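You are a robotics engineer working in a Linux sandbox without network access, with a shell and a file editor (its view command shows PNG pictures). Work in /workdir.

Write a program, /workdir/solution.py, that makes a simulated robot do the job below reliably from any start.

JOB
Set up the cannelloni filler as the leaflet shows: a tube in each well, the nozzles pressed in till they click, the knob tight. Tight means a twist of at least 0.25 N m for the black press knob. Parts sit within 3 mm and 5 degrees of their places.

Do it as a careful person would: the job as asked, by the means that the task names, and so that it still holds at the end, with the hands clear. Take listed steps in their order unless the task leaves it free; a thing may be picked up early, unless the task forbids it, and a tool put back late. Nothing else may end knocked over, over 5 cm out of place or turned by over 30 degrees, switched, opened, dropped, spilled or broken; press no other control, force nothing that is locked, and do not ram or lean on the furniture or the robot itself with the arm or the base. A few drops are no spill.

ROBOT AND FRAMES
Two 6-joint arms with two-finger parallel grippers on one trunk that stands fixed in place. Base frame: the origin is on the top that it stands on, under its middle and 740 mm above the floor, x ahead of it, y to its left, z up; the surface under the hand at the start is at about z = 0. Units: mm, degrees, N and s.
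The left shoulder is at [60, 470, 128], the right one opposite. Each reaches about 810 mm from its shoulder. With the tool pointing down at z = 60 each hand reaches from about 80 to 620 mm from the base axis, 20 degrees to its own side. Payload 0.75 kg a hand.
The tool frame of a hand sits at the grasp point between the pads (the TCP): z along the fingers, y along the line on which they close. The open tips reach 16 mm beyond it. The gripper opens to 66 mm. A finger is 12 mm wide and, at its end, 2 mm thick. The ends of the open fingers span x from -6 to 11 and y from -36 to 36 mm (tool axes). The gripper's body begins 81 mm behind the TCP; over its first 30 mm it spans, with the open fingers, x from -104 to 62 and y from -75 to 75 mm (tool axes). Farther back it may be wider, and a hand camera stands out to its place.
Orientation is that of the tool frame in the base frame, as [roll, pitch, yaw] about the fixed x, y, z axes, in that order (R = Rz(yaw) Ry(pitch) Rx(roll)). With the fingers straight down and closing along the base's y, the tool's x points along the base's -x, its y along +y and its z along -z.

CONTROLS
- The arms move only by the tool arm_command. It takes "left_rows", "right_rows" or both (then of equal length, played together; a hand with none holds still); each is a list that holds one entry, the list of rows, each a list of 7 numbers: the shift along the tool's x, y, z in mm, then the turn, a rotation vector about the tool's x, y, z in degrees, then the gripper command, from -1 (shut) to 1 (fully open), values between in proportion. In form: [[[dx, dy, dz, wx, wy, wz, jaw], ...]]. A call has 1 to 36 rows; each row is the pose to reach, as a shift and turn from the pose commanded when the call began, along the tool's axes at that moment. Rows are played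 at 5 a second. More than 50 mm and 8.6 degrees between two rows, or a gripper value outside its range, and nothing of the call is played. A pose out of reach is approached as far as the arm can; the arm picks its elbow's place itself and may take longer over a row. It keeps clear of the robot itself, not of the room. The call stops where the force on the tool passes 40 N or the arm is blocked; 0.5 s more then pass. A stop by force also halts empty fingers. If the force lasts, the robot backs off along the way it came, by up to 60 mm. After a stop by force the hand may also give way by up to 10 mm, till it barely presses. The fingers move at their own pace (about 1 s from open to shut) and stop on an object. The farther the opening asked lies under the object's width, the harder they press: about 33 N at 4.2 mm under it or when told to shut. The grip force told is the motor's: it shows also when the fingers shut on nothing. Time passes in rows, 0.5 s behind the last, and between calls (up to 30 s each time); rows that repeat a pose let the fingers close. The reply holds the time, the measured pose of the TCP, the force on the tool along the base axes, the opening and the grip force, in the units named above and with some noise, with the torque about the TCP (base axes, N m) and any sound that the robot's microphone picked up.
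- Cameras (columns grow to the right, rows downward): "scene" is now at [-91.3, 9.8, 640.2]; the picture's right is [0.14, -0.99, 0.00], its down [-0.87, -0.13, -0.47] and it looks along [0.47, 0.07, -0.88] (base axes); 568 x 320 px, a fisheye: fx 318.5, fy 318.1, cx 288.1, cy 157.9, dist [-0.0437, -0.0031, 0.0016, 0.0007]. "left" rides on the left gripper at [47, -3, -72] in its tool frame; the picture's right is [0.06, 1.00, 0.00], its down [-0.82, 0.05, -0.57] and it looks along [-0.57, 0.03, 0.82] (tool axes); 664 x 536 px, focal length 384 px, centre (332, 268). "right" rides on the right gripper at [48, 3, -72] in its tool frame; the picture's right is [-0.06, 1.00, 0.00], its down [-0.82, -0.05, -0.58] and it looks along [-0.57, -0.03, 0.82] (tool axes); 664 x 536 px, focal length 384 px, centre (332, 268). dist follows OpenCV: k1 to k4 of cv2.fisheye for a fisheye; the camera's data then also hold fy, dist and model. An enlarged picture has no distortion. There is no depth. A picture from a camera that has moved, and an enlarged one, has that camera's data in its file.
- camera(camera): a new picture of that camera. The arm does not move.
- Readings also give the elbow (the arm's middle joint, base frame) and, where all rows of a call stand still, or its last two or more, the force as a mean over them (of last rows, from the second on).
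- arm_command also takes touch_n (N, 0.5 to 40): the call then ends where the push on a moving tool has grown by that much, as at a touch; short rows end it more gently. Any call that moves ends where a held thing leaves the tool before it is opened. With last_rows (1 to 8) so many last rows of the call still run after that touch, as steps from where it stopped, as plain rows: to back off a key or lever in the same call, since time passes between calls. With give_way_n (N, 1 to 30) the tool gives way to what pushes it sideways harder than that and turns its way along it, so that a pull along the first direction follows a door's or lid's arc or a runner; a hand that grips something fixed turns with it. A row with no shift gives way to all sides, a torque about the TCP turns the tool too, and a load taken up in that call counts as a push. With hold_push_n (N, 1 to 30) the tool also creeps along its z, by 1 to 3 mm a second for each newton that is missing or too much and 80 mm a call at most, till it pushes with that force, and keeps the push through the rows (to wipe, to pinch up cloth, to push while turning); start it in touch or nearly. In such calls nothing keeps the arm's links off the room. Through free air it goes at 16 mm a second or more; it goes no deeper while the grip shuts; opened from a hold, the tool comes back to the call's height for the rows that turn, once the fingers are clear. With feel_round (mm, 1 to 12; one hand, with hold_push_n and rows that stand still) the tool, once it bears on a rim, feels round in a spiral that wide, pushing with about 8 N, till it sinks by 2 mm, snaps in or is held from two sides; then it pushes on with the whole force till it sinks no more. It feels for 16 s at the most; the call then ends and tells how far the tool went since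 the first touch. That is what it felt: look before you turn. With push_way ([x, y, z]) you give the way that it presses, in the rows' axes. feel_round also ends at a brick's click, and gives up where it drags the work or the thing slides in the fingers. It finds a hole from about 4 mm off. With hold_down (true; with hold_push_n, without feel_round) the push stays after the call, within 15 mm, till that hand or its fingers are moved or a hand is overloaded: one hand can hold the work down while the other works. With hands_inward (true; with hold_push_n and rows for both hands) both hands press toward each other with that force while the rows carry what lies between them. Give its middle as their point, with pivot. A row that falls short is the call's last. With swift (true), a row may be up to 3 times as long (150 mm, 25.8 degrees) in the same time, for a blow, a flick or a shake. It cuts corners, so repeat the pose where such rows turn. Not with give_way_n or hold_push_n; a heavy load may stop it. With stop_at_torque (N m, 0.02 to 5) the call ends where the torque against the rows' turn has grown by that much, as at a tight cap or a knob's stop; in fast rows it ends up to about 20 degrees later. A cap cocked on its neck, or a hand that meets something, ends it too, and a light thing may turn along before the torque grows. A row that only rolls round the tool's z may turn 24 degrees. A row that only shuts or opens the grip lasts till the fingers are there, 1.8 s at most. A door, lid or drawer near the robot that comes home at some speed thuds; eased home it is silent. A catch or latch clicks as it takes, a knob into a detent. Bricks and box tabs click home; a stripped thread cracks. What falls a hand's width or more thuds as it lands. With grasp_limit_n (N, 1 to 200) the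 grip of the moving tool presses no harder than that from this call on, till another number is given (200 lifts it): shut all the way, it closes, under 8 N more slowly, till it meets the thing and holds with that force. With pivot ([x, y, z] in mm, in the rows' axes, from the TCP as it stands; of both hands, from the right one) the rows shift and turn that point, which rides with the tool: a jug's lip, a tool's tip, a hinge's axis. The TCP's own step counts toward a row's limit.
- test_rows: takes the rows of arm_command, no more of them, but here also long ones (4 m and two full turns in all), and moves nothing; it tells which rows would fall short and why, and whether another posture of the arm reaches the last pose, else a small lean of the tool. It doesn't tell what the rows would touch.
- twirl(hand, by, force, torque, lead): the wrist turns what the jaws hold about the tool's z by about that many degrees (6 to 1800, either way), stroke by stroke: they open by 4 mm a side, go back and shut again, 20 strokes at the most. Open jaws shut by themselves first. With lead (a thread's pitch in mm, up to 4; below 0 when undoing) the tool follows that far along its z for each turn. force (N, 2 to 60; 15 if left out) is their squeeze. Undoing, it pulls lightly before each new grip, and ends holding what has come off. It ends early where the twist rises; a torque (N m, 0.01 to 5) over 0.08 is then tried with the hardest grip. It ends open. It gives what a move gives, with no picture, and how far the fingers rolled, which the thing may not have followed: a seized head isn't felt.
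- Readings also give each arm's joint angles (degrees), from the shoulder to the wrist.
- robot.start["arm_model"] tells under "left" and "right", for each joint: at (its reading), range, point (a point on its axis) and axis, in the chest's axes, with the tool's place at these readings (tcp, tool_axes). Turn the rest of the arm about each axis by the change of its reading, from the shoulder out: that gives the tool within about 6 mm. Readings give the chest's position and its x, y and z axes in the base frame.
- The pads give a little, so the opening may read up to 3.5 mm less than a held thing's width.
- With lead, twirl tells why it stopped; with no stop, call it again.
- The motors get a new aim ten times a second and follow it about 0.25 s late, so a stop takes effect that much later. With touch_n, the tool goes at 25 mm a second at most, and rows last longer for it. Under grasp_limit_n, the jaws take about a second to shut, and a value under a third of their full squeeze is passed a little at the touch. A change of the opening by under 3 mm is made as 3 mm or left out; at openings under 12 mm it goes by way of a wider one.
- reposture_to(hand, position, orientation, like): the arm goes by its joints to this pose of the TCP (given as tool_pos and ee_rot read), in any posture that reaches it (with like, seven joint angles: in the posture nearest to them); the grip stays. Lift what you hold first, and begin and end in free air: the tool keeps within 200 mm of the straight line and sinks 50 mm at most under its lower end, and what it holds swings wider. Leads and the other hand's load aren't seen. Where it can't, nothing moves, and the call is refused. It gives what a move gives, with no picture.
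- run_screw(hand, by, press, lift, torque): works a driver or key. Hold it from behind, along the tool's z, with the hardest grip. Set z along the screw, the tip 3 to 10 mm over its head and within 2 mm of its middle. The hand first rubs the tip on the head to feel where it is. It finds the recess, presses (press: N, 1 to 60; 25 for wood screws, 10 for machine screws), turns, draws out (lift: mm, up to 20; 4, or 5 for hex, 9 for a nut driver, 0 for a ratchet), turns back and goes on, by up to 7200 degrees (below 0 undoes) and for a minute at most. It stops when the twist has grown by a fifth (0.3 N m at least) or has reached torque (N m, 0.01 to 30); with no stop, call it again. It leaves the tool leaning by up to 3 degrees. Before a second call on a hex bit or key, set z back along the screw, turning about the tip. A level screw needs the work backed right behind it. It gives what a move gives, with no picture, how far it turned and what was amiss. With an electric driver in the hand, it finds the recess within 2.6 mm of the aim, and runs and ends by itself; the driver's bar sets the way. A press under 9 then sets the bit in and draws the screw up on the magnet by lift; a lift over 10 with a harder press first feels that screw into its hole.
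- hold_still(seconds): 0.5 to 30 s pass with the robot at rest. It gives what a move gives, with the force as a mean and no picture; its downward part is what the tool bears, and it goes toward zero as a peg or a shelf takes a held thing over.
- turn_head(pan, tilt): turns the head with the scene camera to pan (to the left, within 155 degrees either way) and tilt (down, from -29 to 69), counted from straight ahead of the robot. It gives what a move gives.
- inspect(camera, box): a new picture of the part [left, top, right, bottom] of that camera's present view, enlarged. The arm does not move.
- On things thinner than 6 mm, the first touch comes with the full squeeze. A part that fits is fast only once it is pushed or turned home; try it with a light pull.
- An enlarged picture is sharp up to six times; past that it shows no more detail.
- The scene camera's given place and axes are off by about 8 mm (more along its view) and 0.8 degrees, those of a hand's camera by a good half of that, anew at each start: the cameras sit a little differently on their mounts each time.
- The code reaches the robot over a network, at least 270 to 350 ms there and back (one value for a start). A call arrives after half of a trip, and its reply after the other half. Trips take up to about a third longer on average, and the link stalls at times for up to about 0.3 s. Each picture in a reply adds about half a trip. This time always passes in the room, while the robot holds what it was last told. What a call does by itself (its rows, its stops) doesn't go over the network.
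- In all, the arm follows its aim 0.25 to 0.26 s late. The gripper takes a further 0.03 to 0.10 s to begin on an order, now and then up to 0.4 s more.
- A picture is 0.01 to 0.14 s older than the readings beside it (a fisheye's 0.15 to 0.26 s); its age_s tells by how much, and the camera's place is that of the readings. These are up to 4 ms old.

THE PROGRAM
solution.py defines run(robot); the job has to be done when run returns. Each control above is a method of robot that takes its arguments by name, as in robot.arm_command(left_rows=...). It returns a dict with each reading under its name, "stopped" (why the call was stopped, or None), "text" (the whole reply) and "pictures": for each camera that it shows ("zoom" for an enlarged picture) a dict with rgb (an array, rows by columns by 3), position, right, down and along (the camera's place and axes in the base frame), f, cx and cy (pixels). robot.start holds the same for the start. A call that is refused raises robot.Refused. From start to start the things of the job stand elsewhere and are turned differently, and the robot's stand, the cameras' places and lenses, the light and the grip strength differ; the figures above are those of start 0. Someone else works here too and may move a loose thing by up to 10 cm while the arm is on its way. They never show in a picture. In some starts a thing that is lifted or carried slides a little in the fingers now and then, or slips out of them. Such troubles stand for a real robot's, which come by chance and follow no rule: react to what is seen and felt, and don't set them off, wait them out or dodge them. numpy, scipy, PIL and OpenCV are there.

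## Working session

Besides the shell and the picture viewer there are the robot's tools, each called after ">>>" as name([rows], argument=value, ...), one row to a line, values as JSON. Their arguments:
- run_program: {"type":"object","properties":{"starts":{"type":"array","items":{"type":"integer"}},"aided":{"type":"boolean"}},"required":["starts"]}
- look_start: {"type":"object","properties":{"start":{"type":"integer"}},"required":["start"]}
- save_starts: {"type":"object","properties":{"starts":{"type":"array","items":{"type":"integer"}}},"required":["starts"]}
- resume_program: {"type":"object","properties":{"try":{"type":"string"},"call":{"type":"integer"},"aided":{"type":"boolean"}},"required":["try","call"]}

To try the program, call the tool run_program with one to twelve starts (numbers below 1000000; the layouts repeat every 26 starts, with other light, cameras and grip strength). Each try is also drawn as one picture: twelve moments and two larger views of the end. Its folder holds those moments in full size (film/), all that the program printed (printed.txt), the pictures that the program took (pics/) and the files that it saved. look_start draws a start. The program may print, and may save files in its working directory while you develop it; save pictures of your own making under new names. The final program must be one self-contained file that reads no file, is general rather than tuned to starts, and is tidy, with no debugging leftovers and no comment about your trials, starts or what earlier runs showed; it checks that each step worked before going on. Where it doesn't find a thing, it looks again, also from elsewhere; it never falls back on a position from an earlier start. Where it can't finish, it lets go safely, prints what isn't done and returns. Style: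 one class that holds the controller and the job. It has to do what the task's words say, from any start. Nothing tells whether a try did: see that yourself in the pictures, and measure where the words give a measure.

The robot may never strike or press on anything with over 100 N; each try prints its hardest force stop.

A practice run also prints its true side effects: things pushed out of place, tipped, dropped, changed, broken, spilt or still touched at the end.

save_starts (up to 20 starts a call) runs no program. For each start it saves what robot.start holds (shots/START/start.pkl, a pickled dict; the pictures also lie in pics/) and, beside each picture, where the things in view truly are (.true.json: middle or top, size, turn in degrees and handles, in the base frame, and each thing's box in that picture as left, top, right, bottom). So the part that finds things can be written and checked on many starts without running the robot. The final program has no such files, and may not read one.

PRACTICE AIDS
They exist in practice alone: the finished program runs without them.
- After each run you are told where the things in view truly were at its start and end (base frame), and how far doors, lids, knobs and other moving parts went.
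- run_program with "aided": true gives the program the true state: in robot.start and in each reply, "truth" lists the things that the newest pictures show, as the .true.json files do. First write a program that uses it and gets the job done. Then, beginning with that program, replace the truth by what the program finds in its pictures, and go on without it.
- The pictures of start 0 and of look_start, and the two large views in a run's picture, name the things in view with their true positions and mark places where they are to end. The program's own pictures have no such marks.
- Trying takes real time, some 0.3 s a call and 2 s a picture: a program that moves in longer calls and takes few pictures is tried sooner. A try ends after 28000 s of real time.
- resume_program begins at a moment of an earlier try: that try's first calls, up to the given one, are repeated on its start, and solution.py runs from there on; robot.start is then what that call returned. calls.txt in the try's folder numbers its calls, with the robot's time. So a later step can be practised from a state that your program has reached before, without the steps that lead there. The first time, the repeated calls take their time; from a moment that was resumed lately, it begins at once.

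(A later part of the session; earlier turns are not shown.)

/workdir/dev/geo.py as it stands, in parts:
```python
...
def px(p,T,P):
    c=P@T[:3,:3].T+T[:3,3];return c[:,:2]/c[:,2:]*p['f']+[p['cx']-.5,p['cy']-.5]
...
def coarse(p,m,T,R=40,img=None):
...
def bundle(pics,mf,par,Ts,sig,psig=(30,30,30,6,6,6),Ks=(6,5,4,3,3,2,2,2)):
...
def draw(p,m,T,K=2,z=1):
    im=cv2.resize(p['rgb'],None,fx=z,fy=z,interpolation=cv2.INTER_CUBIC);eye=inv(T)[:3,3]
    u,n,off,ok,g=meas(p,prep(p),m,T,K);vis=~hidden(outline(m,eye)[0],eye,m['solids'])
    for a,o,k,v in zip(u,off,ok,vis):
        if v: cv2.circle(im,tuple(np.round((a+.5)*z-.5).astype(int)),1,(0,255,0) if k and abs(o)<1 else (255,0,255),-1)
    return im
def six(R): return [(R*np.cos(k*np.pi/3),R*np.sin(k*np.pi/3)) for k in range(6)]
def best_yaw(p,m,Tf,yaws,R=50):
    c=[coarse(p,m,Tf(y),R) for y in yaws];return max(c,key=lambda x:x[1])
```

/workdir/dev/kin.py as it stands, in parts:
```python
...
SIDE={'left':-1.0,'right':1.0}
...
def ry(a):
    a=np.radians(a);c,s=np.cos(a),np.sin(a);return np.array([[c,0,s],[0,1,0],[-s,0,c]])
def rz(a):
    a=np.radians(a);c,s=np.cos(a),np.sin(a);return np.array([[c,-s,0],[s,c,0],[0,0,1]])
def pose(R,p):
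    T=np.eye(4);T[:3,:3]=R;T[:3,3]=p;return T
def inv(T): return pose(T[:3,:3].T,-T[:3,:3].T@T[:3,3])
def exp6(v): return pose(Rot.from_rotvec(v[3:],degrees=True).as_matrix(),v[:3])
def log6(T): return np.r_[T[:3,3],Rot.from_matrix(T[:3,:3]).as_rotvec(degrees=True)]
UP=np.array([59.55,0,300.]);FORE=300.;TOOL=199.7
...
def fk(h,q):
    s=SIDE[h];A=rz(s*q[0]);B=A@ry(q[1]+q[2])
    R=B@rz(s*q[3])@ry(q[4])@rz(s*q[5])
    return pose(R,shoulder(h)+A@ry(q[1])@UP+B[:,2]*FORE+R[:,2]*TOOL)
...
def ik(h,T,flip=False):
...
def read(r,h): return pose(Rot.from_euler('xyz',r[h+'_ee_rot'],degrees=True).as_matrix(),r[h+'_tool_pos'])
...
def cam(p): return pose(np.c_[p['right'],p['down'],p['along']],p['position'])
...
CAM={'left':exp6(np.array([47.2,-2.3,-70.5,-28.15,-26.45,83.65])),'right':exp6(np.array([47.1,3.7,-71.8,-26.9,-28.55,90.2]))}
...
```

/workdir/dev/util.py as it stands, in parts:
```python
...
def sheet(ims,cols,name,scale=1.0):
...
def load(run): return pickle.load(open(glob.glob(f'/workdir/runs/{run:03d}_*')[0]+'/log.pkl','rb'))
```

View /workdir/v/a.png

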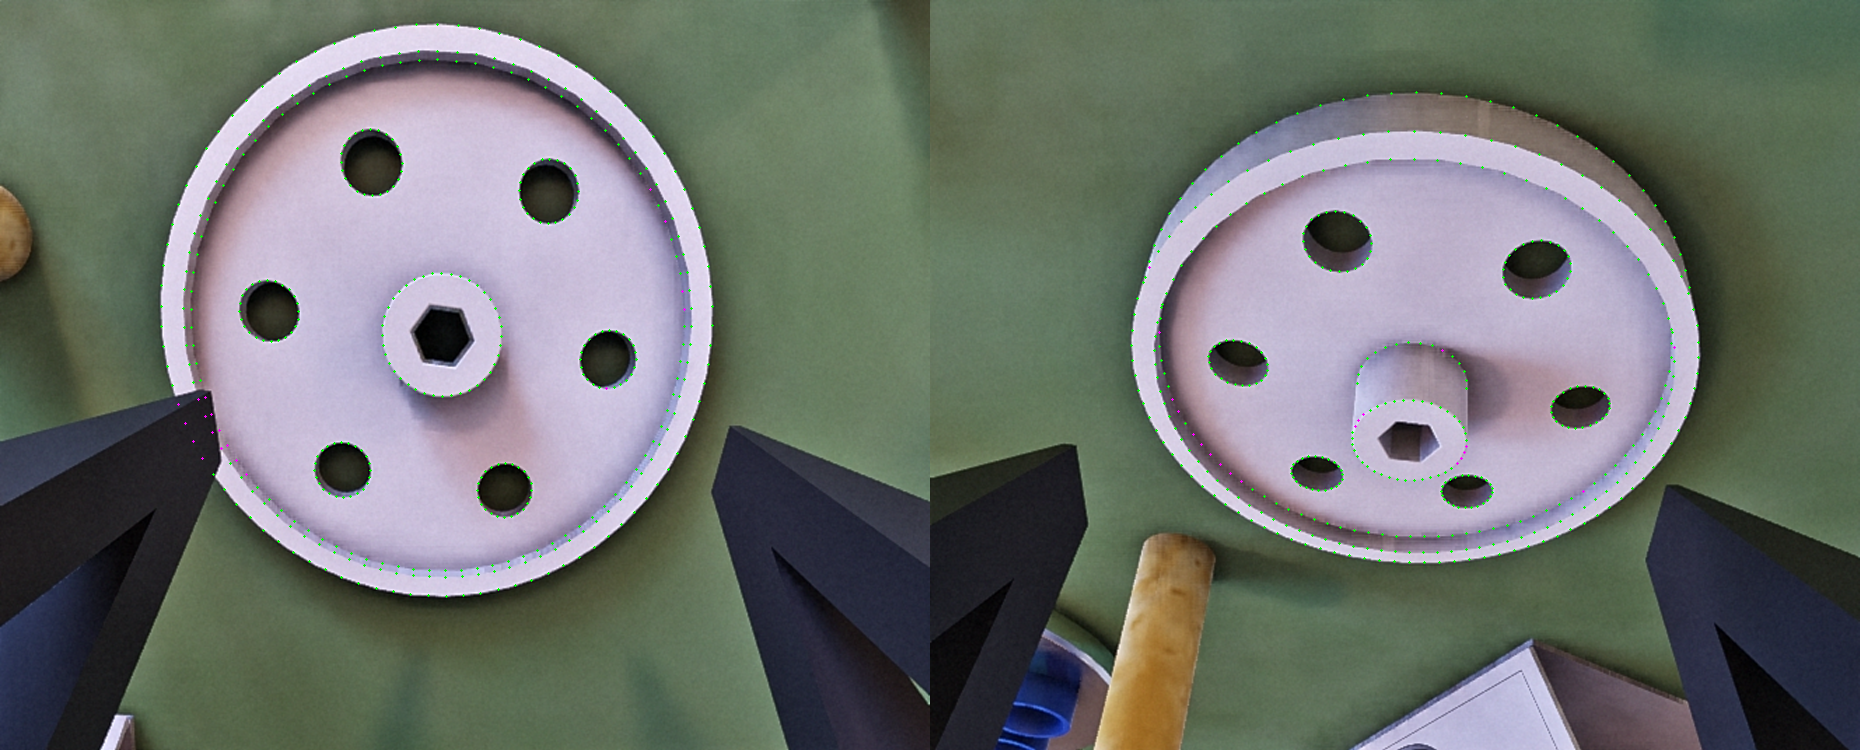

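```bash
cd /workdir/dev; python3 - <<'EOF'
from geo import *
S={e['tag']:e for e in load(6) if e['kind']=='shot'}
L5=[e for e in load(5) if e['kind']=='shot']
def base(v):
    ri,ro,zw,rp,zp,rp2,zp2=v
    return dict(rings=[(x,y,zw,r,30) for x,y in six(50) for r in(ri,ro)]+[(0,0,zp,rp,90),(0,0,0,rp2,90),(0,0,zp2,rp2,90)],
      sides=[(x,y,zp+5,ro,zw,ro,3) for x,y in six(50)],
      solids=[(x,y,ri,ro,zp,zw) for x,y in six(50)]+[(0,0,0,rp2,0,zp2),(0,0,0,rp,0,zp),(0,0,0,8,0,165),(0,0,0,5,0,215)])
v=[16,19,30,88,14,90,12]
pics=[L5[0]['pic'],S['base_side']['pic']]+[e['pic'] for e in L5[1:9]]
Ts=[]
for p in pics:
    T,s=best_yaw(p,base(v),lambda y:inv(cam(p))@pose(rz(y),[325,0,0]),range(24,39,3),70);Ts.append(T);print(round(s,2),log6(cam(p)@T))
v,Ts,st=bundle(pics,base,v,Ts,[2,2,4,4,3,4,3],Ks=(10,8,8,6,6,5,4,3,3,2,2,2))
print(v,st)
for p,T in zip(pics,Ts): print(log6(cam(p)@T))
sheet([draw(p,base(v),T,z=1.4) for p,T in zip(pics[:2],Ts)],2,'a')
pickle.dump((v,Ts),open('base.pkl','wb'))
EOF
```

```text
0.73 [334.19   7.28   5.95   0.24  -0.92  30.29]
0.78 [336.99  -0.52   7.25  -1.23  -1.08  31.38]
0.83 [316.25  -3.52 -11.88   0.12   1.81  29.74]
0.81 [320.19  -1.83   0.12  -0.08   0.76  29.8 ]
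0.75 [323.34  -4.93   0.64  -0.71   0.42  29.7 ]
0.77 [325.26  -4.67   0.87  -0.77   0.13  29.84]
0.84 [327.56   0.5   -0.29  -0.02  -0.42  30.09]
0.78 [318.02  -0.3  -10.56   0.42   1.45  29.94]
0.8 [328.79  -0.04   0.1   -0.15  -0.51  30.19]
0.79 [318.68  -5.04  -8.8   -0.34   1.37  29.79]
[16.37 19.61 28.16 87.87 12.39 89.7   9.56] [(549, 0.95), (507, 0.94), (553, 0.91), (518, 0.91), (509, 0.95), (499, 0.93), (488, 0.9), (501, 0.9), (542, 0.91), (492, 0.89)]
[332.25   7.3   10.79   0.11  -1.15  29.78]
[335.03   2.44  11.56  -1.44  -0.94  31.44]
[315.71  -2.28  -3.52  -1.02   0.37  28.79]
[321.02  -1.38   2.67  -1.25  -0.56  29.72]
[324.95  -5.51   0.66  -1.22   0.21  29.49]
[326.23  -5.29   0.49  -1.33   0.12  29.48]
[327.72   0.01   2.14  -1.9   -0.66  30.42]
[317.25  -0.13  -2.41  -1.04   0.95  29.  ]
[328.53   0.08   4.74  -2.29  -0.32  30.45]
[318.9   -3.91  -2.92  -1.26  -0.43  28.96]
```

View /workdir/v/a.png

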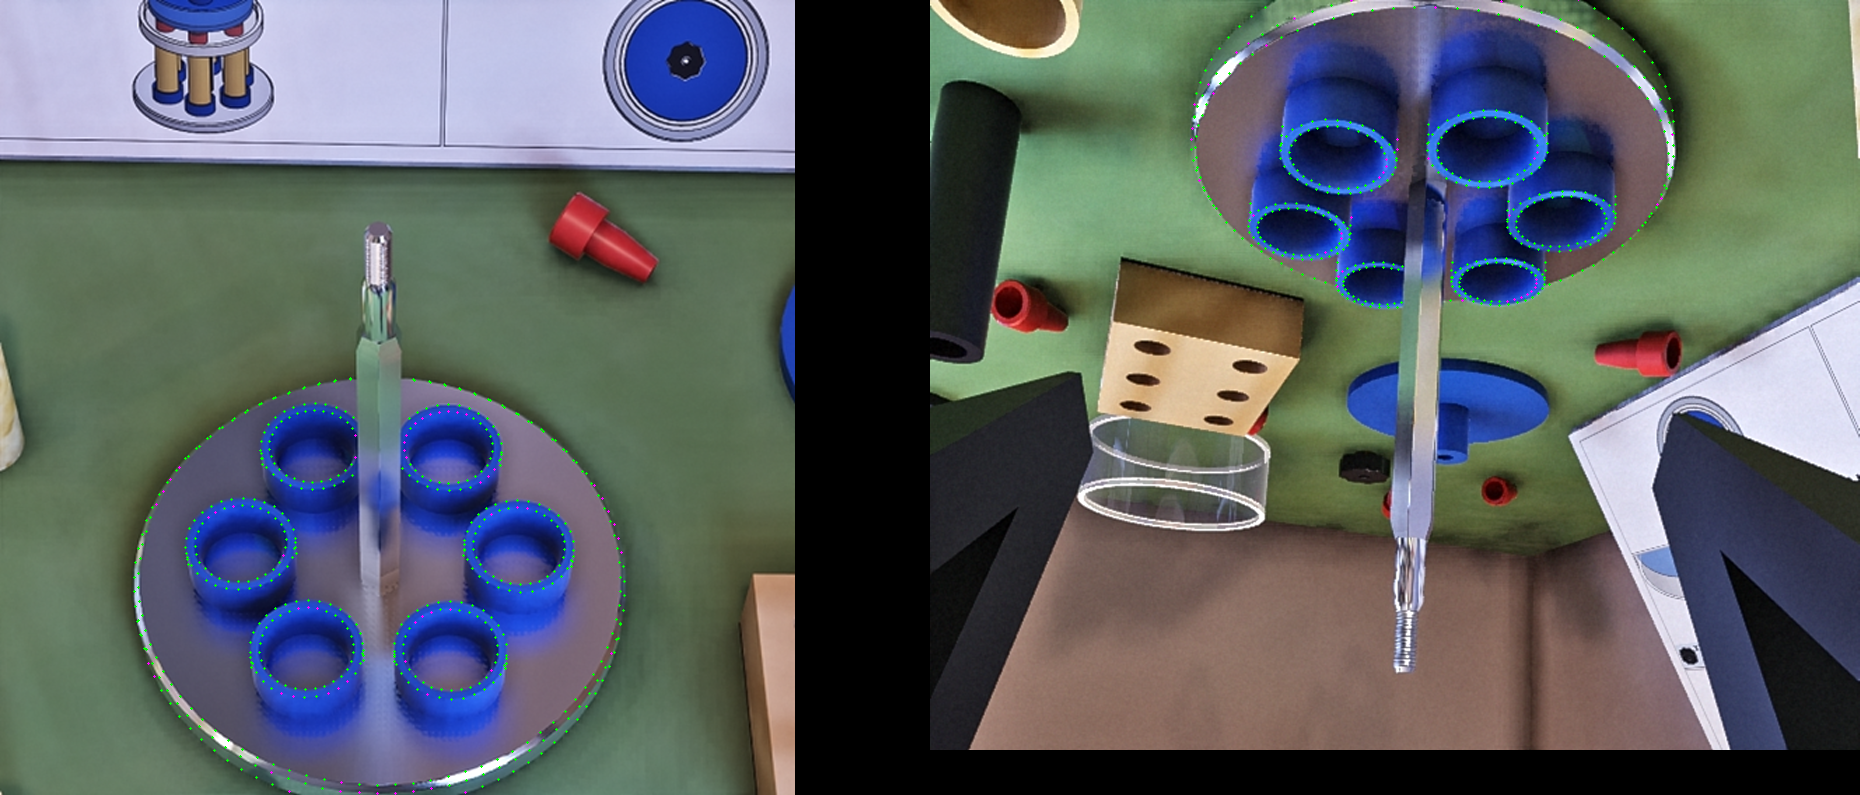

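```bash
cd /workdir/dev; python3 - <<'EOF'
from geo import *
S={e['tag']:e for e in load(6) if e['kind']=='shot'}
v,Ts=pickle.load(open('base.pkl','rb'))
T=Ts[1]
ims=[]
for tag in('rod','rod_top'):
    p=S[tag]['pic']
    if tag=='rod_top': continue
    # rectify a vertical plane through the axis
    eye=inv(T)[:3,3];e=np.array([-eye[1],eye[0],0]);e/=np.linalg.norm(e);print(eye)
    zs=np.arange(225,120,-.1);xs=np.arange(-15,15,.1)
    P=xs[None,:,None]*e+zs[:,None,None]*np.array([0,0,1.])
    u=px(p,T,P.reshape(-1,3)).reshape(len(zs),len(xs),2).astype(np.float32)
    im=cv2.remap(p['rgb'],u[...,0],u[...,1],cv2.INTER_CUBIC)
    for z in range(125,225,5):
        y=int((225-z)*10);cv2.line(im,(0,y),(30,y),(255,255,0),1);cv2.putText(im,str(z),(32,y+4),0,.45,(255,255,0),1)
    for x in(-8,-7,-5,-4,4,5,7,8): cv2.line(im,(150+x*10,0),(150+x*10,60),(0,255,255),1)
    ims.append(im)
def run(tags,mf,v,sig,W,R=70,Ks=(12,10,8,8,6,6,5,4,3,3,2,2,2),psig=(30,30,30,6,6,6)):
    pics=[S[k]['pic'] for k in tags];Ts=[coarse(p,mf(v),inv(cam(p))@W,R)[0] for p in pics]
    v,Ts,st=bundle(pics,mf,v,Ts,sig,Ks=Ks,psig=psig);print(tags,v,st,[log6(cam(p)@T) for p,T in zip(pics,Ts)])
    return [draw(p,mf(v),T) for p,T in zip(pics,Ts)]
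out=[]
def piston(v):
    zp,rh,ri=v
    return dict(rings=[(0,0,0,66,90),(0,0,zp,66,90),(0,0,40,rh,40),(0,0,40,ri,20),(0,0,zp,rh,30)],sides=[(0,0,zp,rh,40,rh,8)],solids=[(0,0,0,66,0,zp),(0,0,ri,rh,0,40)])
out+=run(['piston'],piston,[8,14,5.5],[3,2,2],pose(np.eye(3),[435,-215,0]))
def tube(v):
    ri,ro=v
    return dict(rings=[(0,0,0,ro,40),(0,0,90,ro,40),(0,0,90,ri,40)],sides=[(0,0,0,ro,90,ro,20)],solids=[(0,0,ri,ro,0,90)])
out+=run(['tube'],tube,[11.5,13.75],[2,.2],pose(np.eye(3),[188,242,0]),psig=(30,30,30,2,2,6))
def sleeve(v):
    ri,ro=v
    return dict(rings=[(0,0,0,ro,40),(0,0,96,ro,40),(0,0,96,ri,40)],sides=[(0,0,0,ro,96,ro,20)],solids=[(0,0,ri,ro,0,96)])
out+=run(['sleeve'],sleeve,[8.7,14],[2,.1],pose(np.eye(3),[163,-34,0]),psig=(30,30,30,2,2,6))
def barrel(v):
    ri,ri2=v
    return dict(rings=[(0,0,0,71,90),(0,0,55,71,90),(0,0,55,ri,90),(0,0,0,ri2,90)],solids=[])
out+=run(['barrel'],barrel,[67,67],[2,2],pose(np.eye(3),[286,-401,0]))
def noz(v):
    h,rs,zs,rt,ri,rti=v
    return dict(rings=[(0,0,43,12,40),(0,0,43-h,12,40),(0,0,0,rt,30),(0,0,43,ri,30),(0,0,0,rti,20),(0,0,43-h,rs,30)],sides=[(0,0,43-h,12,43,12,10),(0,0,zs,rs,43-h,rs,8),(0,0,0,rt,zs,rs,12)],
       solids=[(0,0,ri,12,43-h,43),(0,0,0,rs,zs,43-h),(0,0,rti,rt,0,zs),(0,0,0,(rt+rs)/2,zs/2,zs)])
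W=pose(rz(-56+90)@np.eye(3),[181,-185,10])
best=max([(coarse(S['nozzle1']['pic'],noz([15,8.2,18,5.5,8,4]),inv(cam(S['nozzle1']['pic']))@pose(rz(y)@ry(77),[181,-185,10])@pose(np.eye(3),[0,0,-21.5]),80)[1],y) for y in range(0,360,6)]);print(best)
out+=run(['nozzle1','nozzle2'],noz,[15,8.2,18,5.5,8,4],[2,1,4,1,1,1],pose(rz(best[1])@ry(77),[181,-185,10])@pose(np.eye(3),[0,0,-21.5]),R=90,psig=(30,30,30,6,6,1))
sheet(out,3,'b',.8);sheet(ims,1,'a')
EOF
```

```text
[ 44.8  301.01 216.98]
['piston'] [ 8.04 15.02  5.59] [(194, 0.99)] [array([ 439.08, -210.86,    9.84,    3.48,    0.2 ,   -0.1 ])]
['tube'] [11.58 14.01] [(142, 0.96)] [array([188.81, 228.08,   0.28,  -1.77,  -1.12,  -0.18])]
['sleeve'] [ 8.68 13.98] [(140, 0.98)] [array([153.87, -22.16,  10.24,   3.11,   2.53,   0.95])]
['barrel'] [66.81 66.65] [(331, 0.93)] [array([ 280.83, -387.03,    3.75,    3.72,   -0.47,    1.42])]
(np.float32(0.45059618), 120)
['nozzle1', 'nozzle2'] [14.98  8.2  17.85  5.53 10.27  5.47] [(170, 0.87), (164, 0.95)] [array([ 185.02, -189.79,   11.04,  -75.86,   45.69,   97.78]), array([ 193.32, -192.8 ,   11.88,  -74.57,   43.89,   97.17])]
```

View /workdir/v/a.png

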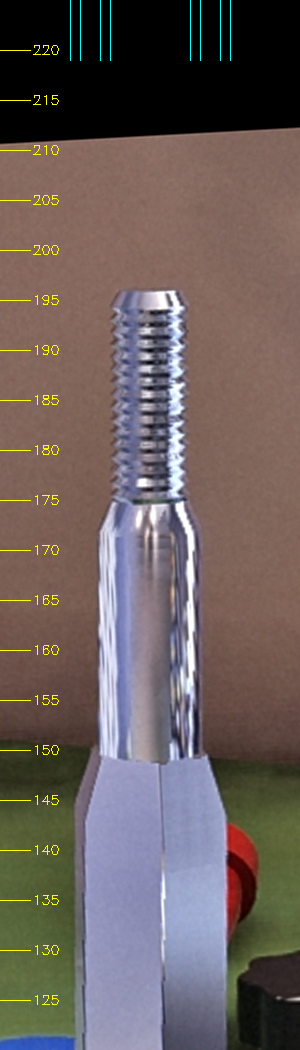

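View /workdir/v/b.png

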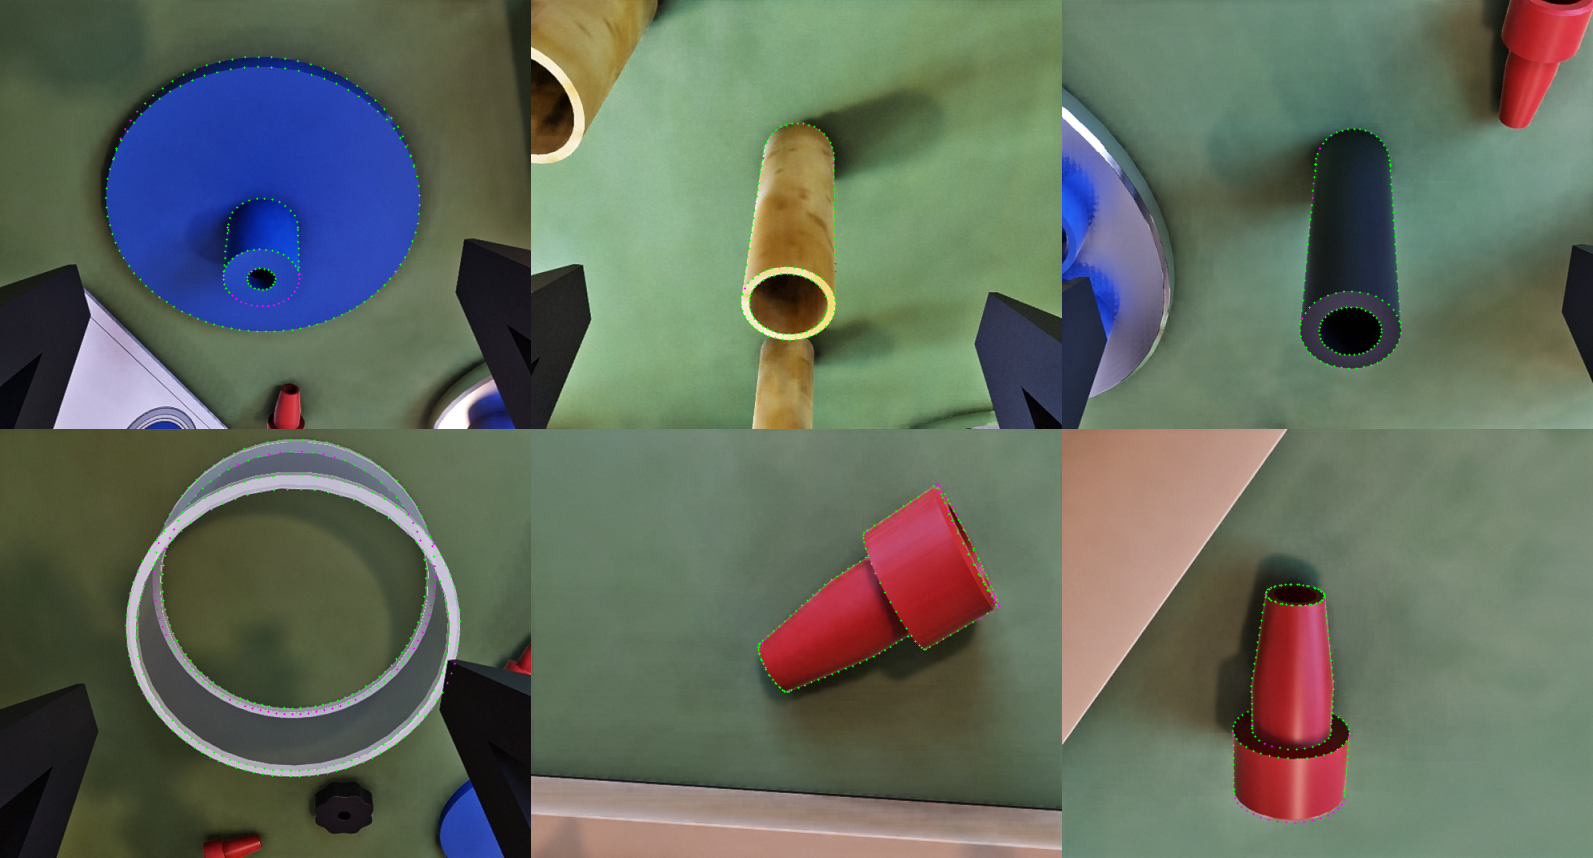

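```bash
cd /workdir/dev; cat > calib.py <<'EOF'
from geo import *
def base(v=None):
    ri,ro,zw,rp,zp,rp2,zp2=16.4,19.6,28.1,87.9,12.3,89.75,9.6
    return dict(rings=[(x,y,zw,r,30) for x,y in six(50) for r in(ri,ro)]+[(0,0,zp,rp,90),(0,0,0,rp2,90),(0,0,zp2,rp2,90)],
      sides=[(x,y,zp+5,ro,zw,ro,3) for x,y in six(50)],
      solids=[(x,y,ri,ro,zp,zw) for x,y in six(50)]+[(0,0,0,rp2,0,zp2),(0,0,0,rp,0,zp),(0,0,0,8,0,149),(0,0,0,5,0,197)])
def views(run,B,yaws):
    out=[];L=load(run);prev={}
    for i,e in enumerate(L):
        if e['kind']=='shot' and e['tag']=='base':
            p=e['pic'];mv=[x for x in L[:i] if x['kind']!='shot' and x['h']==e['h']]
            T,s=best_yaw(p,base(),lambda y:inv(cam(p))@pose(rz(y),B),yaws,50)
            _,Ts,st=bundle([p],base,[],[T],[],Ks=(6,5,4,3,2,2,2))
            h=e['h'];q=ik(h,read(e['r'],h));qc=ik(h,e['cmd']);qp=ik(h,mv[-2]['cmd'])
            out.append(dict(h=h,q=q,qc=qc,dq=qc-qp,T=Ts[0],st=st[0],s=s))
    return out
if __name__=='__main__':
    V=views(5,[325,0,0],[30]);pickle.dump(V,open('v5.pkl','wb'));print([v['st'][1] for v in V])
EOF
python3 calib.py; cat > fitk.py <<'EOF'
from geo import *
from scipy.optimize import least_squares
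def lever(h,q):
    "gravity levers (m) about each joint for a few masses"
    s=SIDE[h];A=rz(s*q[0]);B=A@ry(q[1]+q[2]);C=B@rz(s*q[3]);R=C@ry(q[4])@rz(s*q[5])
    el=A@ry(q[1])@UP;w=el+B[:,2]*FORE;g=np.array([0,0,-1.])
    ms=[(0.8,el*.6,1),(0.7,el+B[:,2]*150,2),(0.8,w+R@np.array([0,0,90]),5)]
    ax=[(np.array([0,0,s]),0*el),(A[:,1],0*el),(A[:,1],el),(s*B[:,2],w),(C[:,1],w),(s*R[:,2],w)]
    return np.array([sum(m*9.81e-3*np.cross(p-o,g)@a for m,p,j in ms if j>=i) for i,(a,o) in enumerate(ax)])
def fit(V,h,use,show=False):
    V=[v for v in V if v['h']==h and v['st'][1]>.8]
    for v in V: v['tau']=lever(h,v['q'])
    def res(x,full=False):
        W=pose(rz(x[2]),[x[0],x[1],0])@exp6(np.r_[0,0,x[33:36],0]);C=CAM[h]@exp6(x[3:9]);r=[]
        for v in V:
            q=v['q']+x[9:15]+x[15:21]*v['tau']+x[21:27]*np.sign(v['dq'])+x[27:33]*np.tanh(v['tau']/.05)
            r.append(log6(inv(W)@fk(h,q)@C@v['T']))
        r=np.array(r)
        if full: return r
        sg=np.r_[1e3,1e3,1e3,[5]*3,[.5]*3,[2]*6,[2 if 'c' in use else 1e-4]*6,[1 if 'b' in use else 1e-4]*6,[1 if 'g' in use else 1e-4]*6,[5 if 'z' in use else 1e-4],[1 if 'z' in use else 1e-4]*2]
        return np.r_[(r/[.3,.3,.6,.15,.15,.1]).ravel(),(x-x0)/sg]
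    x0=np.zeros(36);x0[:3]=[325,0,30]
    x=least_squares(res,x0,x_scale=1).x;r=res(x,True)
    print(h,use,len(V),'rms',np.sqrt((r**2).mean(0)));print('   W',x[:3],x[33:],'cam',x[3:9],'off',x[9:15]);print('   comp',x[15:21],'dirlash',x[21:27],'gravlash',x[27:33])
    if show:
        for v,a in zip(V,r): print('    ',np.round(v['q']),v['tau'],a)
if __name__=='__main__':
    V=pickle.load(open('v5.pkl','rb'))
    for h in SIDE:
        for use in('','c','cb','cg','cbg','cbgz'): fit(V,h,use)
EOF
python3 fitk.py
```

```text
[0.91, 0.91, 0.95, 0.92, 0.9, 0.89, 0.91, 0.89, 0.87, 0.89, 0.92, 0.9, 0.86, 0.91, 0.91, 0.94, 0.87, 0.94, 0.63, 0.7, 0.57, 0.68, 0.63, 0.55, 0.55, 0.61, 0.69, 0.61, 0.63, 0.65, 0.6, 0.62, 0.66, 0.61, 0.6, 0.65]
left  18 rms [0.24 0.28 0.48 0.2  0.34 0.08]
   W [321.85  10.4   31.11] [ 0.  0. -0.] cam [ 0.63 -2.68 -3.52 -0.11 -0.13 -0.2 ] off [ 0.    0.16 -0.28 -0.77  1.76  1.4 ]
   comp [-0. -0.  0.  0.  0.  0.] dirlash [-0. -0.  0.  0. -0. -0.] gravlash [ 0.  0. -0. -0. -0. -0.]
left c 18 rms [0.23 0.28 0.41 0.21 0.34 0.06]
   W [321.88  10.3   31.08] [ 0.  0. -0.] cam [ 0.59 -2.99 -2.96 -0.09 -0.12 -0.19] off [ 0.    0.17 -1.24 -0.77  1.9   1.36]
   comp [ 0.    0.    0.23  0.18 -0.06 -0.  ] dirlash [-0. -0.  0.  0.  0. -0.] gravlash [-0.  0. -0. -0. -0.  0.]
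left cb 18 rms [0.23 0.28 0.39 0.21 0.34 0.07]
   W [321.78  10.29  31.04] [ 0.  0. -0.] cam [ 0.56 -2.85 -3.26 -0.1  -0.12 -0.19] off [-0.    0.21 -0.9  -0.76  1.83  1.33]
   comp [ 0.   -0.01  0.16  0.15 -0.12 -0.  ] dirlash [-0.01  0.01  0.02  0.    0.01 -0.04] gravlash [-0.  0. -0. -0. -0.  0.]
left cg 18 rms [0.22 0.27 0.41 0.21 0.34 0.07]
   W [321.89  10.37  31.1 ] [ 0.  0. -0.] cam [ 0.6  -2.96 -2.94 -0.09 -0.12 -0.2 ] off [ 0.    0.11 -1.07 -0.77  2.01  1.39]
   comp [-0.    0.    0.27  0.34 -0.08  0.  ] dirlash [-0.  0.  0.  0.  0. -0.] gravlash [-0.    0.03 -0.27 -0.04 -0.12 -0.  ]
left cbg 18 rms [0.22 0.28 0.4  0.21 0.34 0.07]
   W [321.81  10.37  31.08] [ 0.  0. -0.] cam [ 0.58 -2.81 -3.26 -0.11 -0.12 -0.2 ] off [-0.    0.13 -0.9  -0.76  1.95  1.37]
   comp [ 0.   -0.    0.23  0.28 -0.18  0.  ] dirlash [-0.01  0.01  0.02 -0.    0.01 -0.04] gravlash [ 0.    0.03 -0.22 -0.04 -0.12 -0.  ]
left cbgz 18 rms [0.19 0.12 0.28 0.18 0.26 0.04]
   W [321.46  15.83  30.27] [ 3.21  0.6  -0.62] cam [ 0.68 -0.85 -8.48 -0.32 -0.12 -0.13] off [ 0.   -0.1  -0.01 -1.08  2.25  0.51]
   comp [ 0.    0.03  0.04 -0.02 -1.09  0.  ] dirlash [ 0.01  0.01  0.    0.02  0.01 -0.04] gravlash [ 0.   -0.03 -0.   -0.04 -0.18 -0.  ]Traceback (most recent call last):
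  File "/workdir/dev/fitk.py", line 30, in <module>
    for use in('','c','cb','cg','cbg','cbgz'): fit(V,h,use)
                                               ~~~^^^^^^^^^
  File "/workdir/dev/fitk.py", line 23, in fit
    x=least_squares(res,x0,x_scale=1).x;r=res(x,True)
      ~~~~~~~~~~~~~^^^^^^^^^^^^^^^^^^
    return func(*args, **kwargs)
    vector_fun = VectorFunction(
        fun_wrapped,
    ...<6 lines>...
        workers=workers
    )
    self._update_fun()
    ~~~~~~~~~~~~~~~~^^
    self.f = self.fun_wrapped(xp_copy(self.x))
             ~~~~~~~~~~~~~~~~^^^^^^^^^^^^^^^^^
    return np.atleast_1d(self.fun(x))
                         ~~~~~~~~^^^
    return self.f(x, *self.args, **self.kwargs)
           ~~~~~~^^^^^^^^^^^^^^^^^^^^^^^^^^^^^^
  File "/workdir/dev/fitk.py", line 21, in res
    return np.r_[(r/[.3,.3,.6,.15,.15,.1]).ravel(),(x-x0)/sg]
                  ~^~~~~~~~~~~~~~~~~~~~~~
ValueError: operands could not be broadcast together with shapes (0,) (6,) 
```

```bash
cd /workdir/dev; python3 - <<'EOF'
from calib import *
V=pickle.load(open('v5.pkl','rb'));L=[e for e in load(5) if e['kind']=='shot' and e['tag']=='base']
sheet([draw(L[i]['pic'],base(),V[i]['T'],z=2)[0:460,400:940] for i in(1,3,18,19,20,23)],3,'a')
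EOF
sed -i "s/v\['st'\]\[1\]>.8/v['st'][1]>.5/" fitk.py; python3 fitk.py | grep -A2 right
```

```text
right  18 rms [1.63 0.99 1.44 1.39 1.52 0.71]
   W [324.95  -2.64  29.61] [-0.  0.  0.] cam [ 1.11 -8.32 -8.81 -2.24  0.26  0.07] off [ 0.    1.38 -0.04 -2.78  2.3  -1.41]
   comp [ 0.  0. -0. -0.  0.  0.] dirlash [ 0.  0. -0. -0. -0.  0.] gravlash [ 0.  0. -0. -0.  0. -0.]
right c 18 rms [1.11 1.09 2.07 1.3  1.49 0.7 ]
   W [325.24  -5.82  29.05] [-0.  0.  0.] cam [ 1.2  -7.97 -9.23 -2.13  0.28  0.11] off [ 0.    0.95  8.92 -2.96  1.43 -0.92]
   comp [-0.   -0.01 -2.41  0.44  6.21  0.  ] dirlash [ 0. -0.  0. -0. -0.  0.] gravlash [-0.  0.  0.  0.  0.  0.]
right cb 18 rms [1.   1.03 2.06 1.3  1.47 0.67]
   W [325.    -7.05  28.88] [-0.  0.  0.] cam [ 1.17 -7.87 -8.83 -2.06  0.3   0.14] off [ 0.    0.34  9.76 -2.99  1.54 -0.77]
   comp [ 0.    0.05 -2.59  0.68  5.66 -0.  ] dirlash [ 0.04 -0.2  -0.17  0.02 -0.14  0.12] gravlash [-0.  0.  0.  0.  0. -0.]
right cg 18 rms [0.97 1.09 2.16 1.28 1.49 0.69]
   W [325.49  -5.75  29.  ] [-0.  0.  0.] cam [ 1.31 -8.08 -9.51 -2.04  0.3   0.13] off [ 0.    0.88  7.63 -2.96 -0.55 -0.87]
   comp [-0.   -0.03 -2.6   0.55  4.32 -0.  ] dirlash [ 0. -0.  0. -0. -0.  0.] gravlash [-0.    0.22  1.91  0.04  2.37 -0.  ]
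right cbg 18 rms [0.91 1.05 2.09 1.29 1.47 0.67]
   W [325.15  -6.99  28.86] [-0.  0.  0.] cam [ 1.21 -7.94 -9.07 -2.01  0.31  0.15] off [-0.    0.31  7.86 -2.99  0.2  -0.75]
   comp [ 0.    0.05 -2.61  0.71  4.54  0.  ] dirlash [ 0.04 -0.2  -0.16  0.02 -0.11  0.12] gravlash [0.   0.08 1.96 0.04 1.57 0.  ]
right cbgz 18 rms [0.7  0.76 1.31 1.17 1.47 0.63]
   W [320.1   -4.03  27.37] [-12.92   1.1    1.29] cam [  1.27 -10.98  -2.14  -1.85   0.25   0.24] off [-0.    0.81  5.06 -2.16  0.55  0.91]
   comp [-0.    0.05 -1.63  2.43  2.65  0.  ] dirlash [ 0.01 -0.14 -0.13  0.02 -0.1   0.09] gravlash [-0.    0.2   1.26 -0.07  1.51  0.  ]
```

View /workdir/v/a.png

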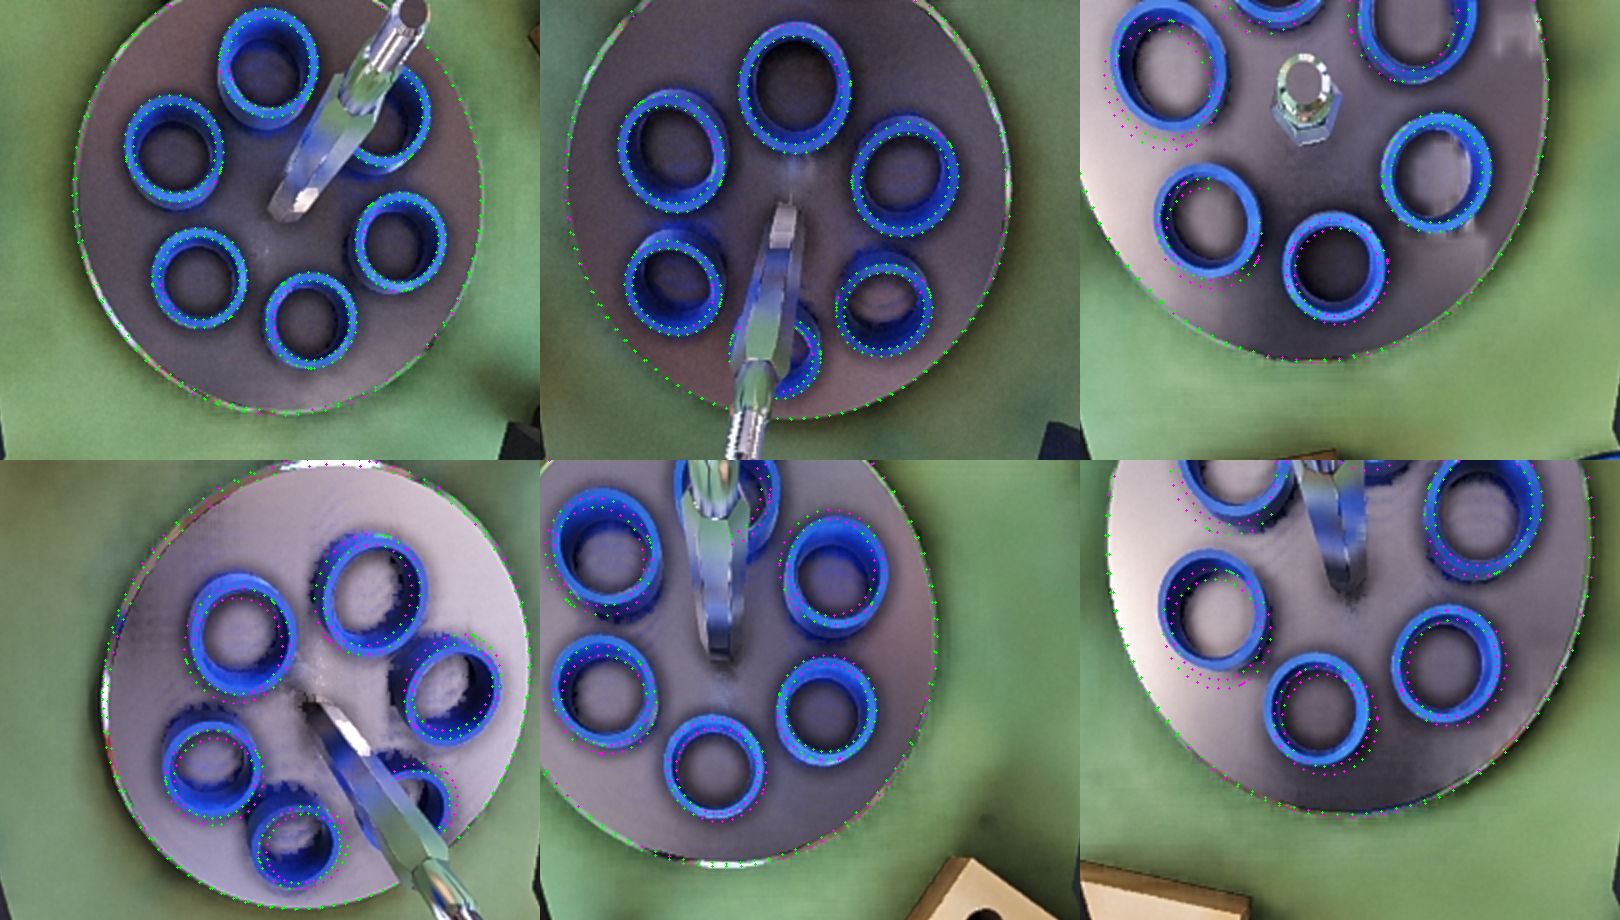

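```bash
cd /workdir/dev; sed -i "s/V=views(5,\[325,0,0\],\[30\])/V=views(5,[325,0,0],range(21,40,2))/; s/Ks=(6,5,4,3,2,2,2))/Ks=(8,6,6,5,4,4,3,3,2,2,2,2))/" calib.py; time python3 calib.py; python3 - <<'EOF'
from fitk import *
V=pickle.load(open('v5.pkl','rb'))
for h in SIDE:
    for use in('','cbg'): fit(V,h,use,show=use=='')
EOF
```

```text
[0.91, 0.91, 0.95, 0.92, 0.89, 0.89, 0.91, 0.89, 0.88, 0.89, 0.91, 0.9, 0.87, 0.91, 0.91, 0.94, 0.87, 0.94, 0.84, 0.95, 0.9, 0.92, 0.93, 0.61, 0.9, 0.93, 0.86, 0.94, 0.84, 0.91, 0.93, 0.63, 0.9, 0.91, 0.82, 0.95]
left  18 rms [0.24 0.28 0.48 0.2  0.34 0.09]
   W [321.89  10.38  31.07] [ 0.  0. -0.] cam [ 0.6  -2.72 -3.52 -0.12 -0.12 -0.2 ] off [-0.    0.16 -0.28 -0.77  1.75  1.36]
   comp [-0. -0.  0.  0.  0. -0.] dirlash [-0. -0.  0.  0. -0. -0.] gravlash [-0.  0. -0. -0. -0.  0.]
     [  82.   13.   70.  -27.   87. -113.] [ 0.    5.89  3.47  0.32  0.12 -0.  ] [-0.07  0.37 -0.58 -0.14  0.09 -0.16]
     [  60.   -2.   86.   -1.   70. -163.] [0.   4.67 3.67 0.01 0.3  0.  ] [ 0.01  0.08  0.44  0.4  -0.23  0.  ]
     [66. 21. 56. -5. 96. 27.] [ 0.    6.53  3.38  0.05  0.09 -0.  ] [-0.04  0.03  0.19  0.14  0.05  0.05]
     [ 61.  29.  41.   1. 106.  33.] [ 0.    7.08  3.23 -0.01  0.06 -0.  ] [ 0.17 -0.09  0.14  0.13 -0.06  0.04]
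     [ 45.  13.  70.  21.  83. 126.] [ 0.    6.    3.52 -0.25  0.16  0.  ] [-0.12 -0.63  0.6   0.16 -0.25  0.15]
     [  76.   11.   74.  -20.   80. -149.] [0.   5.81 3.55 0.23 0.18 0.  ] [-0.2   0.46 -0.33  0.2   0.57 -0.15]
     [ 44.  -6.  93.  21.  68. 139.] [ 0.    4.24  3.68 -0.23  0.28  0.  ] [-0.35 -0.64  1.13 -0.12  0.63 -0.03]
     [ 73.  28.  48. -18. 100. -84.] [0.   7.05 3.33 0.21 0.07 0.  ] [ 0.29  0.09 -0.55 -0.2  -0.4  -0.13]
     [ 54.  16.  67.   9.  82. 151.] [ 0.    6.27  3.54 -0.11  0.18 -0.  ] [ 0.24  0.08 -0.12  0.02 -0.29  0.12]
     [  63.   24.   47.   -5.   99. -131.] [0.   6.71 3.32 0.06 0.14 0.  ] [-0.58  0.06 -0.5  -0.13 -0.31  0.03]
     [ 49.  26.  48.  16.  97. 122.] [ 0.    6.97  3.36 -0.19  0.11 -0.  ] [-0.29  0.05 -0.09 -0.07 -0.02  0.06]
     [ 61.  30.  40.   0. 100. 155.] [ 0.    7.19  3.3  -0.    0.12  0.  ] [ 0.26  0.06  0.06 -0.24 -0.34 -0.01]
     [ 55.  26.  51.   8.  93. 146.] [ 0.    6.98  3.41 -0.1   0.12 -0.  ] [ 0.13  0.31  0.03  0.17 -0.54  0.01]
     [ 56.  26.  51.   8.  94. 106.] [ 0.    6.97  3.4  -0.09  0.11  0.  ] [0.02 0.   0.54 0.13 0.02 0.09]
     [  67.   -5.   92.   -9.   65. -161.] [ 0.    4.37  3.7   0.1   0.32 -0.  ] [ 0.    0.14  0.52  0.31 -0.22 -0.02]
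     [64. 16. 64. -1. 87. 89.] [0.   6.24 3.49 0.01 0.15 0.  ] [ 0.11  0.06 -0.19  0.06  0.37 -0.  ]
     [ 53.   1.  82.   9.  73. 159.] [ 0.    4.91  3.64 -0.11  0.28  0.  ] [ 0.05 -0.26  0.57  0.17 -0.38  0.06]
     [ 73.  27.  48. -18. 101. -56.] [0.   7.03 3.32 0.2  0.05 0.  ] [ 0.4  -0.18 -0.46 -0.34 -0.35 -0.1 ]
left cbg 18 rms [0.21 0.28 0.4  0.2  0.33 0.07]
   W [321.8   10.45  31.04] [ 0.  0. -0.] cam [ 0.54 -2.89 -3.21 -0.11 -0.12 -0.19] off [ 0.    0.09 -0.94 -0.77  1.94  1.33]
   comp [-0.    0.    0.25  0.29 -0.2   0.  ] dirlash [-0.    0.01  0.02  0.01  0.01 -0.04] gravlash [-0.    0.02 -0.24 -0.03 -0.11  0.  ]
right  18 rms [0.6  0.3  0.65 1.09 0.55 0.67]
   W [326.08   3.87  29.46] [-0.  0.  0.] cam [-1.66 -1.76  1.56 -0.55  0.41 -0.08] off [ 0.    0.83 -0.24 -2.65  1.77 -4.97]
   comp [ 0.  0.  0. -0.  0.  0.] dirlash [ 0.  0. -0.  0. -0. -0.] gravlash [ 0.  0. -0. -0.  0. -0.]
     [ 58.  26.  46.   4.  97. 160.] [ 0.    6.96  3.36 -0.05  0.13 -0.  ] [ 0.43 -0.41 -0.39 -0.31 -0.27  0.51]
     [ 52.  26.  46.  11. 104.  10.] [ 0.    6.87  3.27 -0.13  0.05 -0.  ] [-0.45  0.09  0.04 -0.2  -0.    0.23]
     [  72.    9.   74.  -15.   80. -141.] [ 0.    5.62  3.56  0.18  0.21 -0.  ] [ 0.24 -0.34  0.65 -0.38  0.71  0.06]
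     [  85.   -1.   87.  -30.   77. -107.] [0.   4.62 3.57 0.35 0.18 0.  ] [0.52 0.25 1.01 0.18 1.09 0.13]
     [ 56.  29.  44.   4. 103. -35.] [ 0.    7.1   3.28 -0.04  0.05 -0.  ] [-0.17  0.04 -0.11  0.21 -0.06  0.27]
     [ 48.  23.  54.  17.  94. 131.] [ 0.    6.75  3.41 -0.2   0.12 -0.  ] [ 0.01 -0.11 -0.33  3.38 -0.69 -1.83]
     [  76.   14.   71.  -20.   81. -125.] [ 0.    6.11  3.53  0.24  0.15 -0.  ] [0.91 0.37 0.79 0.07 0.3  0.16]
     [ 66.  25.  44.  -8. 105. -25.] [ 0.    6.74  3.23  0.08  0.07 -0.  ] [-0.23  0.27  0.19  0.12  0.14  0.22]
     [ 54.  21.  56.   9.  91. 148.] [ 0.    6.58  3.45 -0.11  0.15  0.  ] [ 0.53 -0.17 -0.28 -0.01 -0.37  0.26]
     [ 30.   3.  89.  38.  77. 105.] [ 0.    4.97  3.51 -0.43  0.09  0.  ] [-0.79  0.14 -0.7  -0.5   0.28  0.39]
     [ 58.  17.  62.   4.  86. 167.] [ 0.    6.33  3.5  -0.05  0.18  0.  ] [ 0.59  0.29  0.28 -0.02 -0.38  0.22]
     [ 35.  11.  78.  33.  82. 106.] [ 0.    5.71  3.49 -0.38  0.1  -0.  ] [-0.52  0.03 -0.89 -0.67  0.21  0.37]
     [ 24.   4.  83.  41.  86. 101.] [ 0.    5.02  3.46 -0.46  0.07  0.  ] [-1.38 -0.15 -1.35 -0.36  0.29  0.37]
     [ 49.  22.  56.  17.  93. 115.] [ 0.    6.63  3.41 -0.2   0.12 -0.  ] [ 0.07 -0.62 -0.59  2.9  -0.47 -1.89]
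     [  85.   31.   38.  -31.  108. -103.] [0.   7.19 3.17 0.33 0.06 0.  ] [-0.93  0.37  0.38  0.24  1.3  -0.05]
     [  80.   17.   65.  -25.   88. -119.] [ 0.    6.28  3.47  0.29  0.12 -0.  ] [0.26 0.33 1.07 0.17 0.66 0.08]
     [ 56.  33.  33.   7. 106. 145.] [ 0.    7.36  3.19 -0.08  0.1   0.  ] [ 0.45 -0.45 -0.46 -0.33 -0.1   0.31]
     [59. 16. 65.  5. 87. 89.] [ 0.    6.19  3.49 -0.06  0.15 -0.  ] [ 0.45  0.09  0.22 -0.53  0.39  0.19]
right cbg 18 rms [0.41 0.41 1.09 1.07 0.47 0.63]
   W [327.93   4.47  29.28] [0. 0. 0.] cam [-1.12 -1.72  0.77 -0.56  0.38 -0.09] off [-0.    0.68 -0.24 -2.79  1.03 -4.81]
   comp [ 0.    0.05 -0.08 -0.42  1.06  0.  ] dirlash [ 0.06 -0.05 -0.01  0.06  0.01 -0.2 ] gravlash [ 0.    0.17 -0.06  0.03  0.68 -0.  ]
real	0m34.414s
user	0m30.822s
sys	0m1.900s
```

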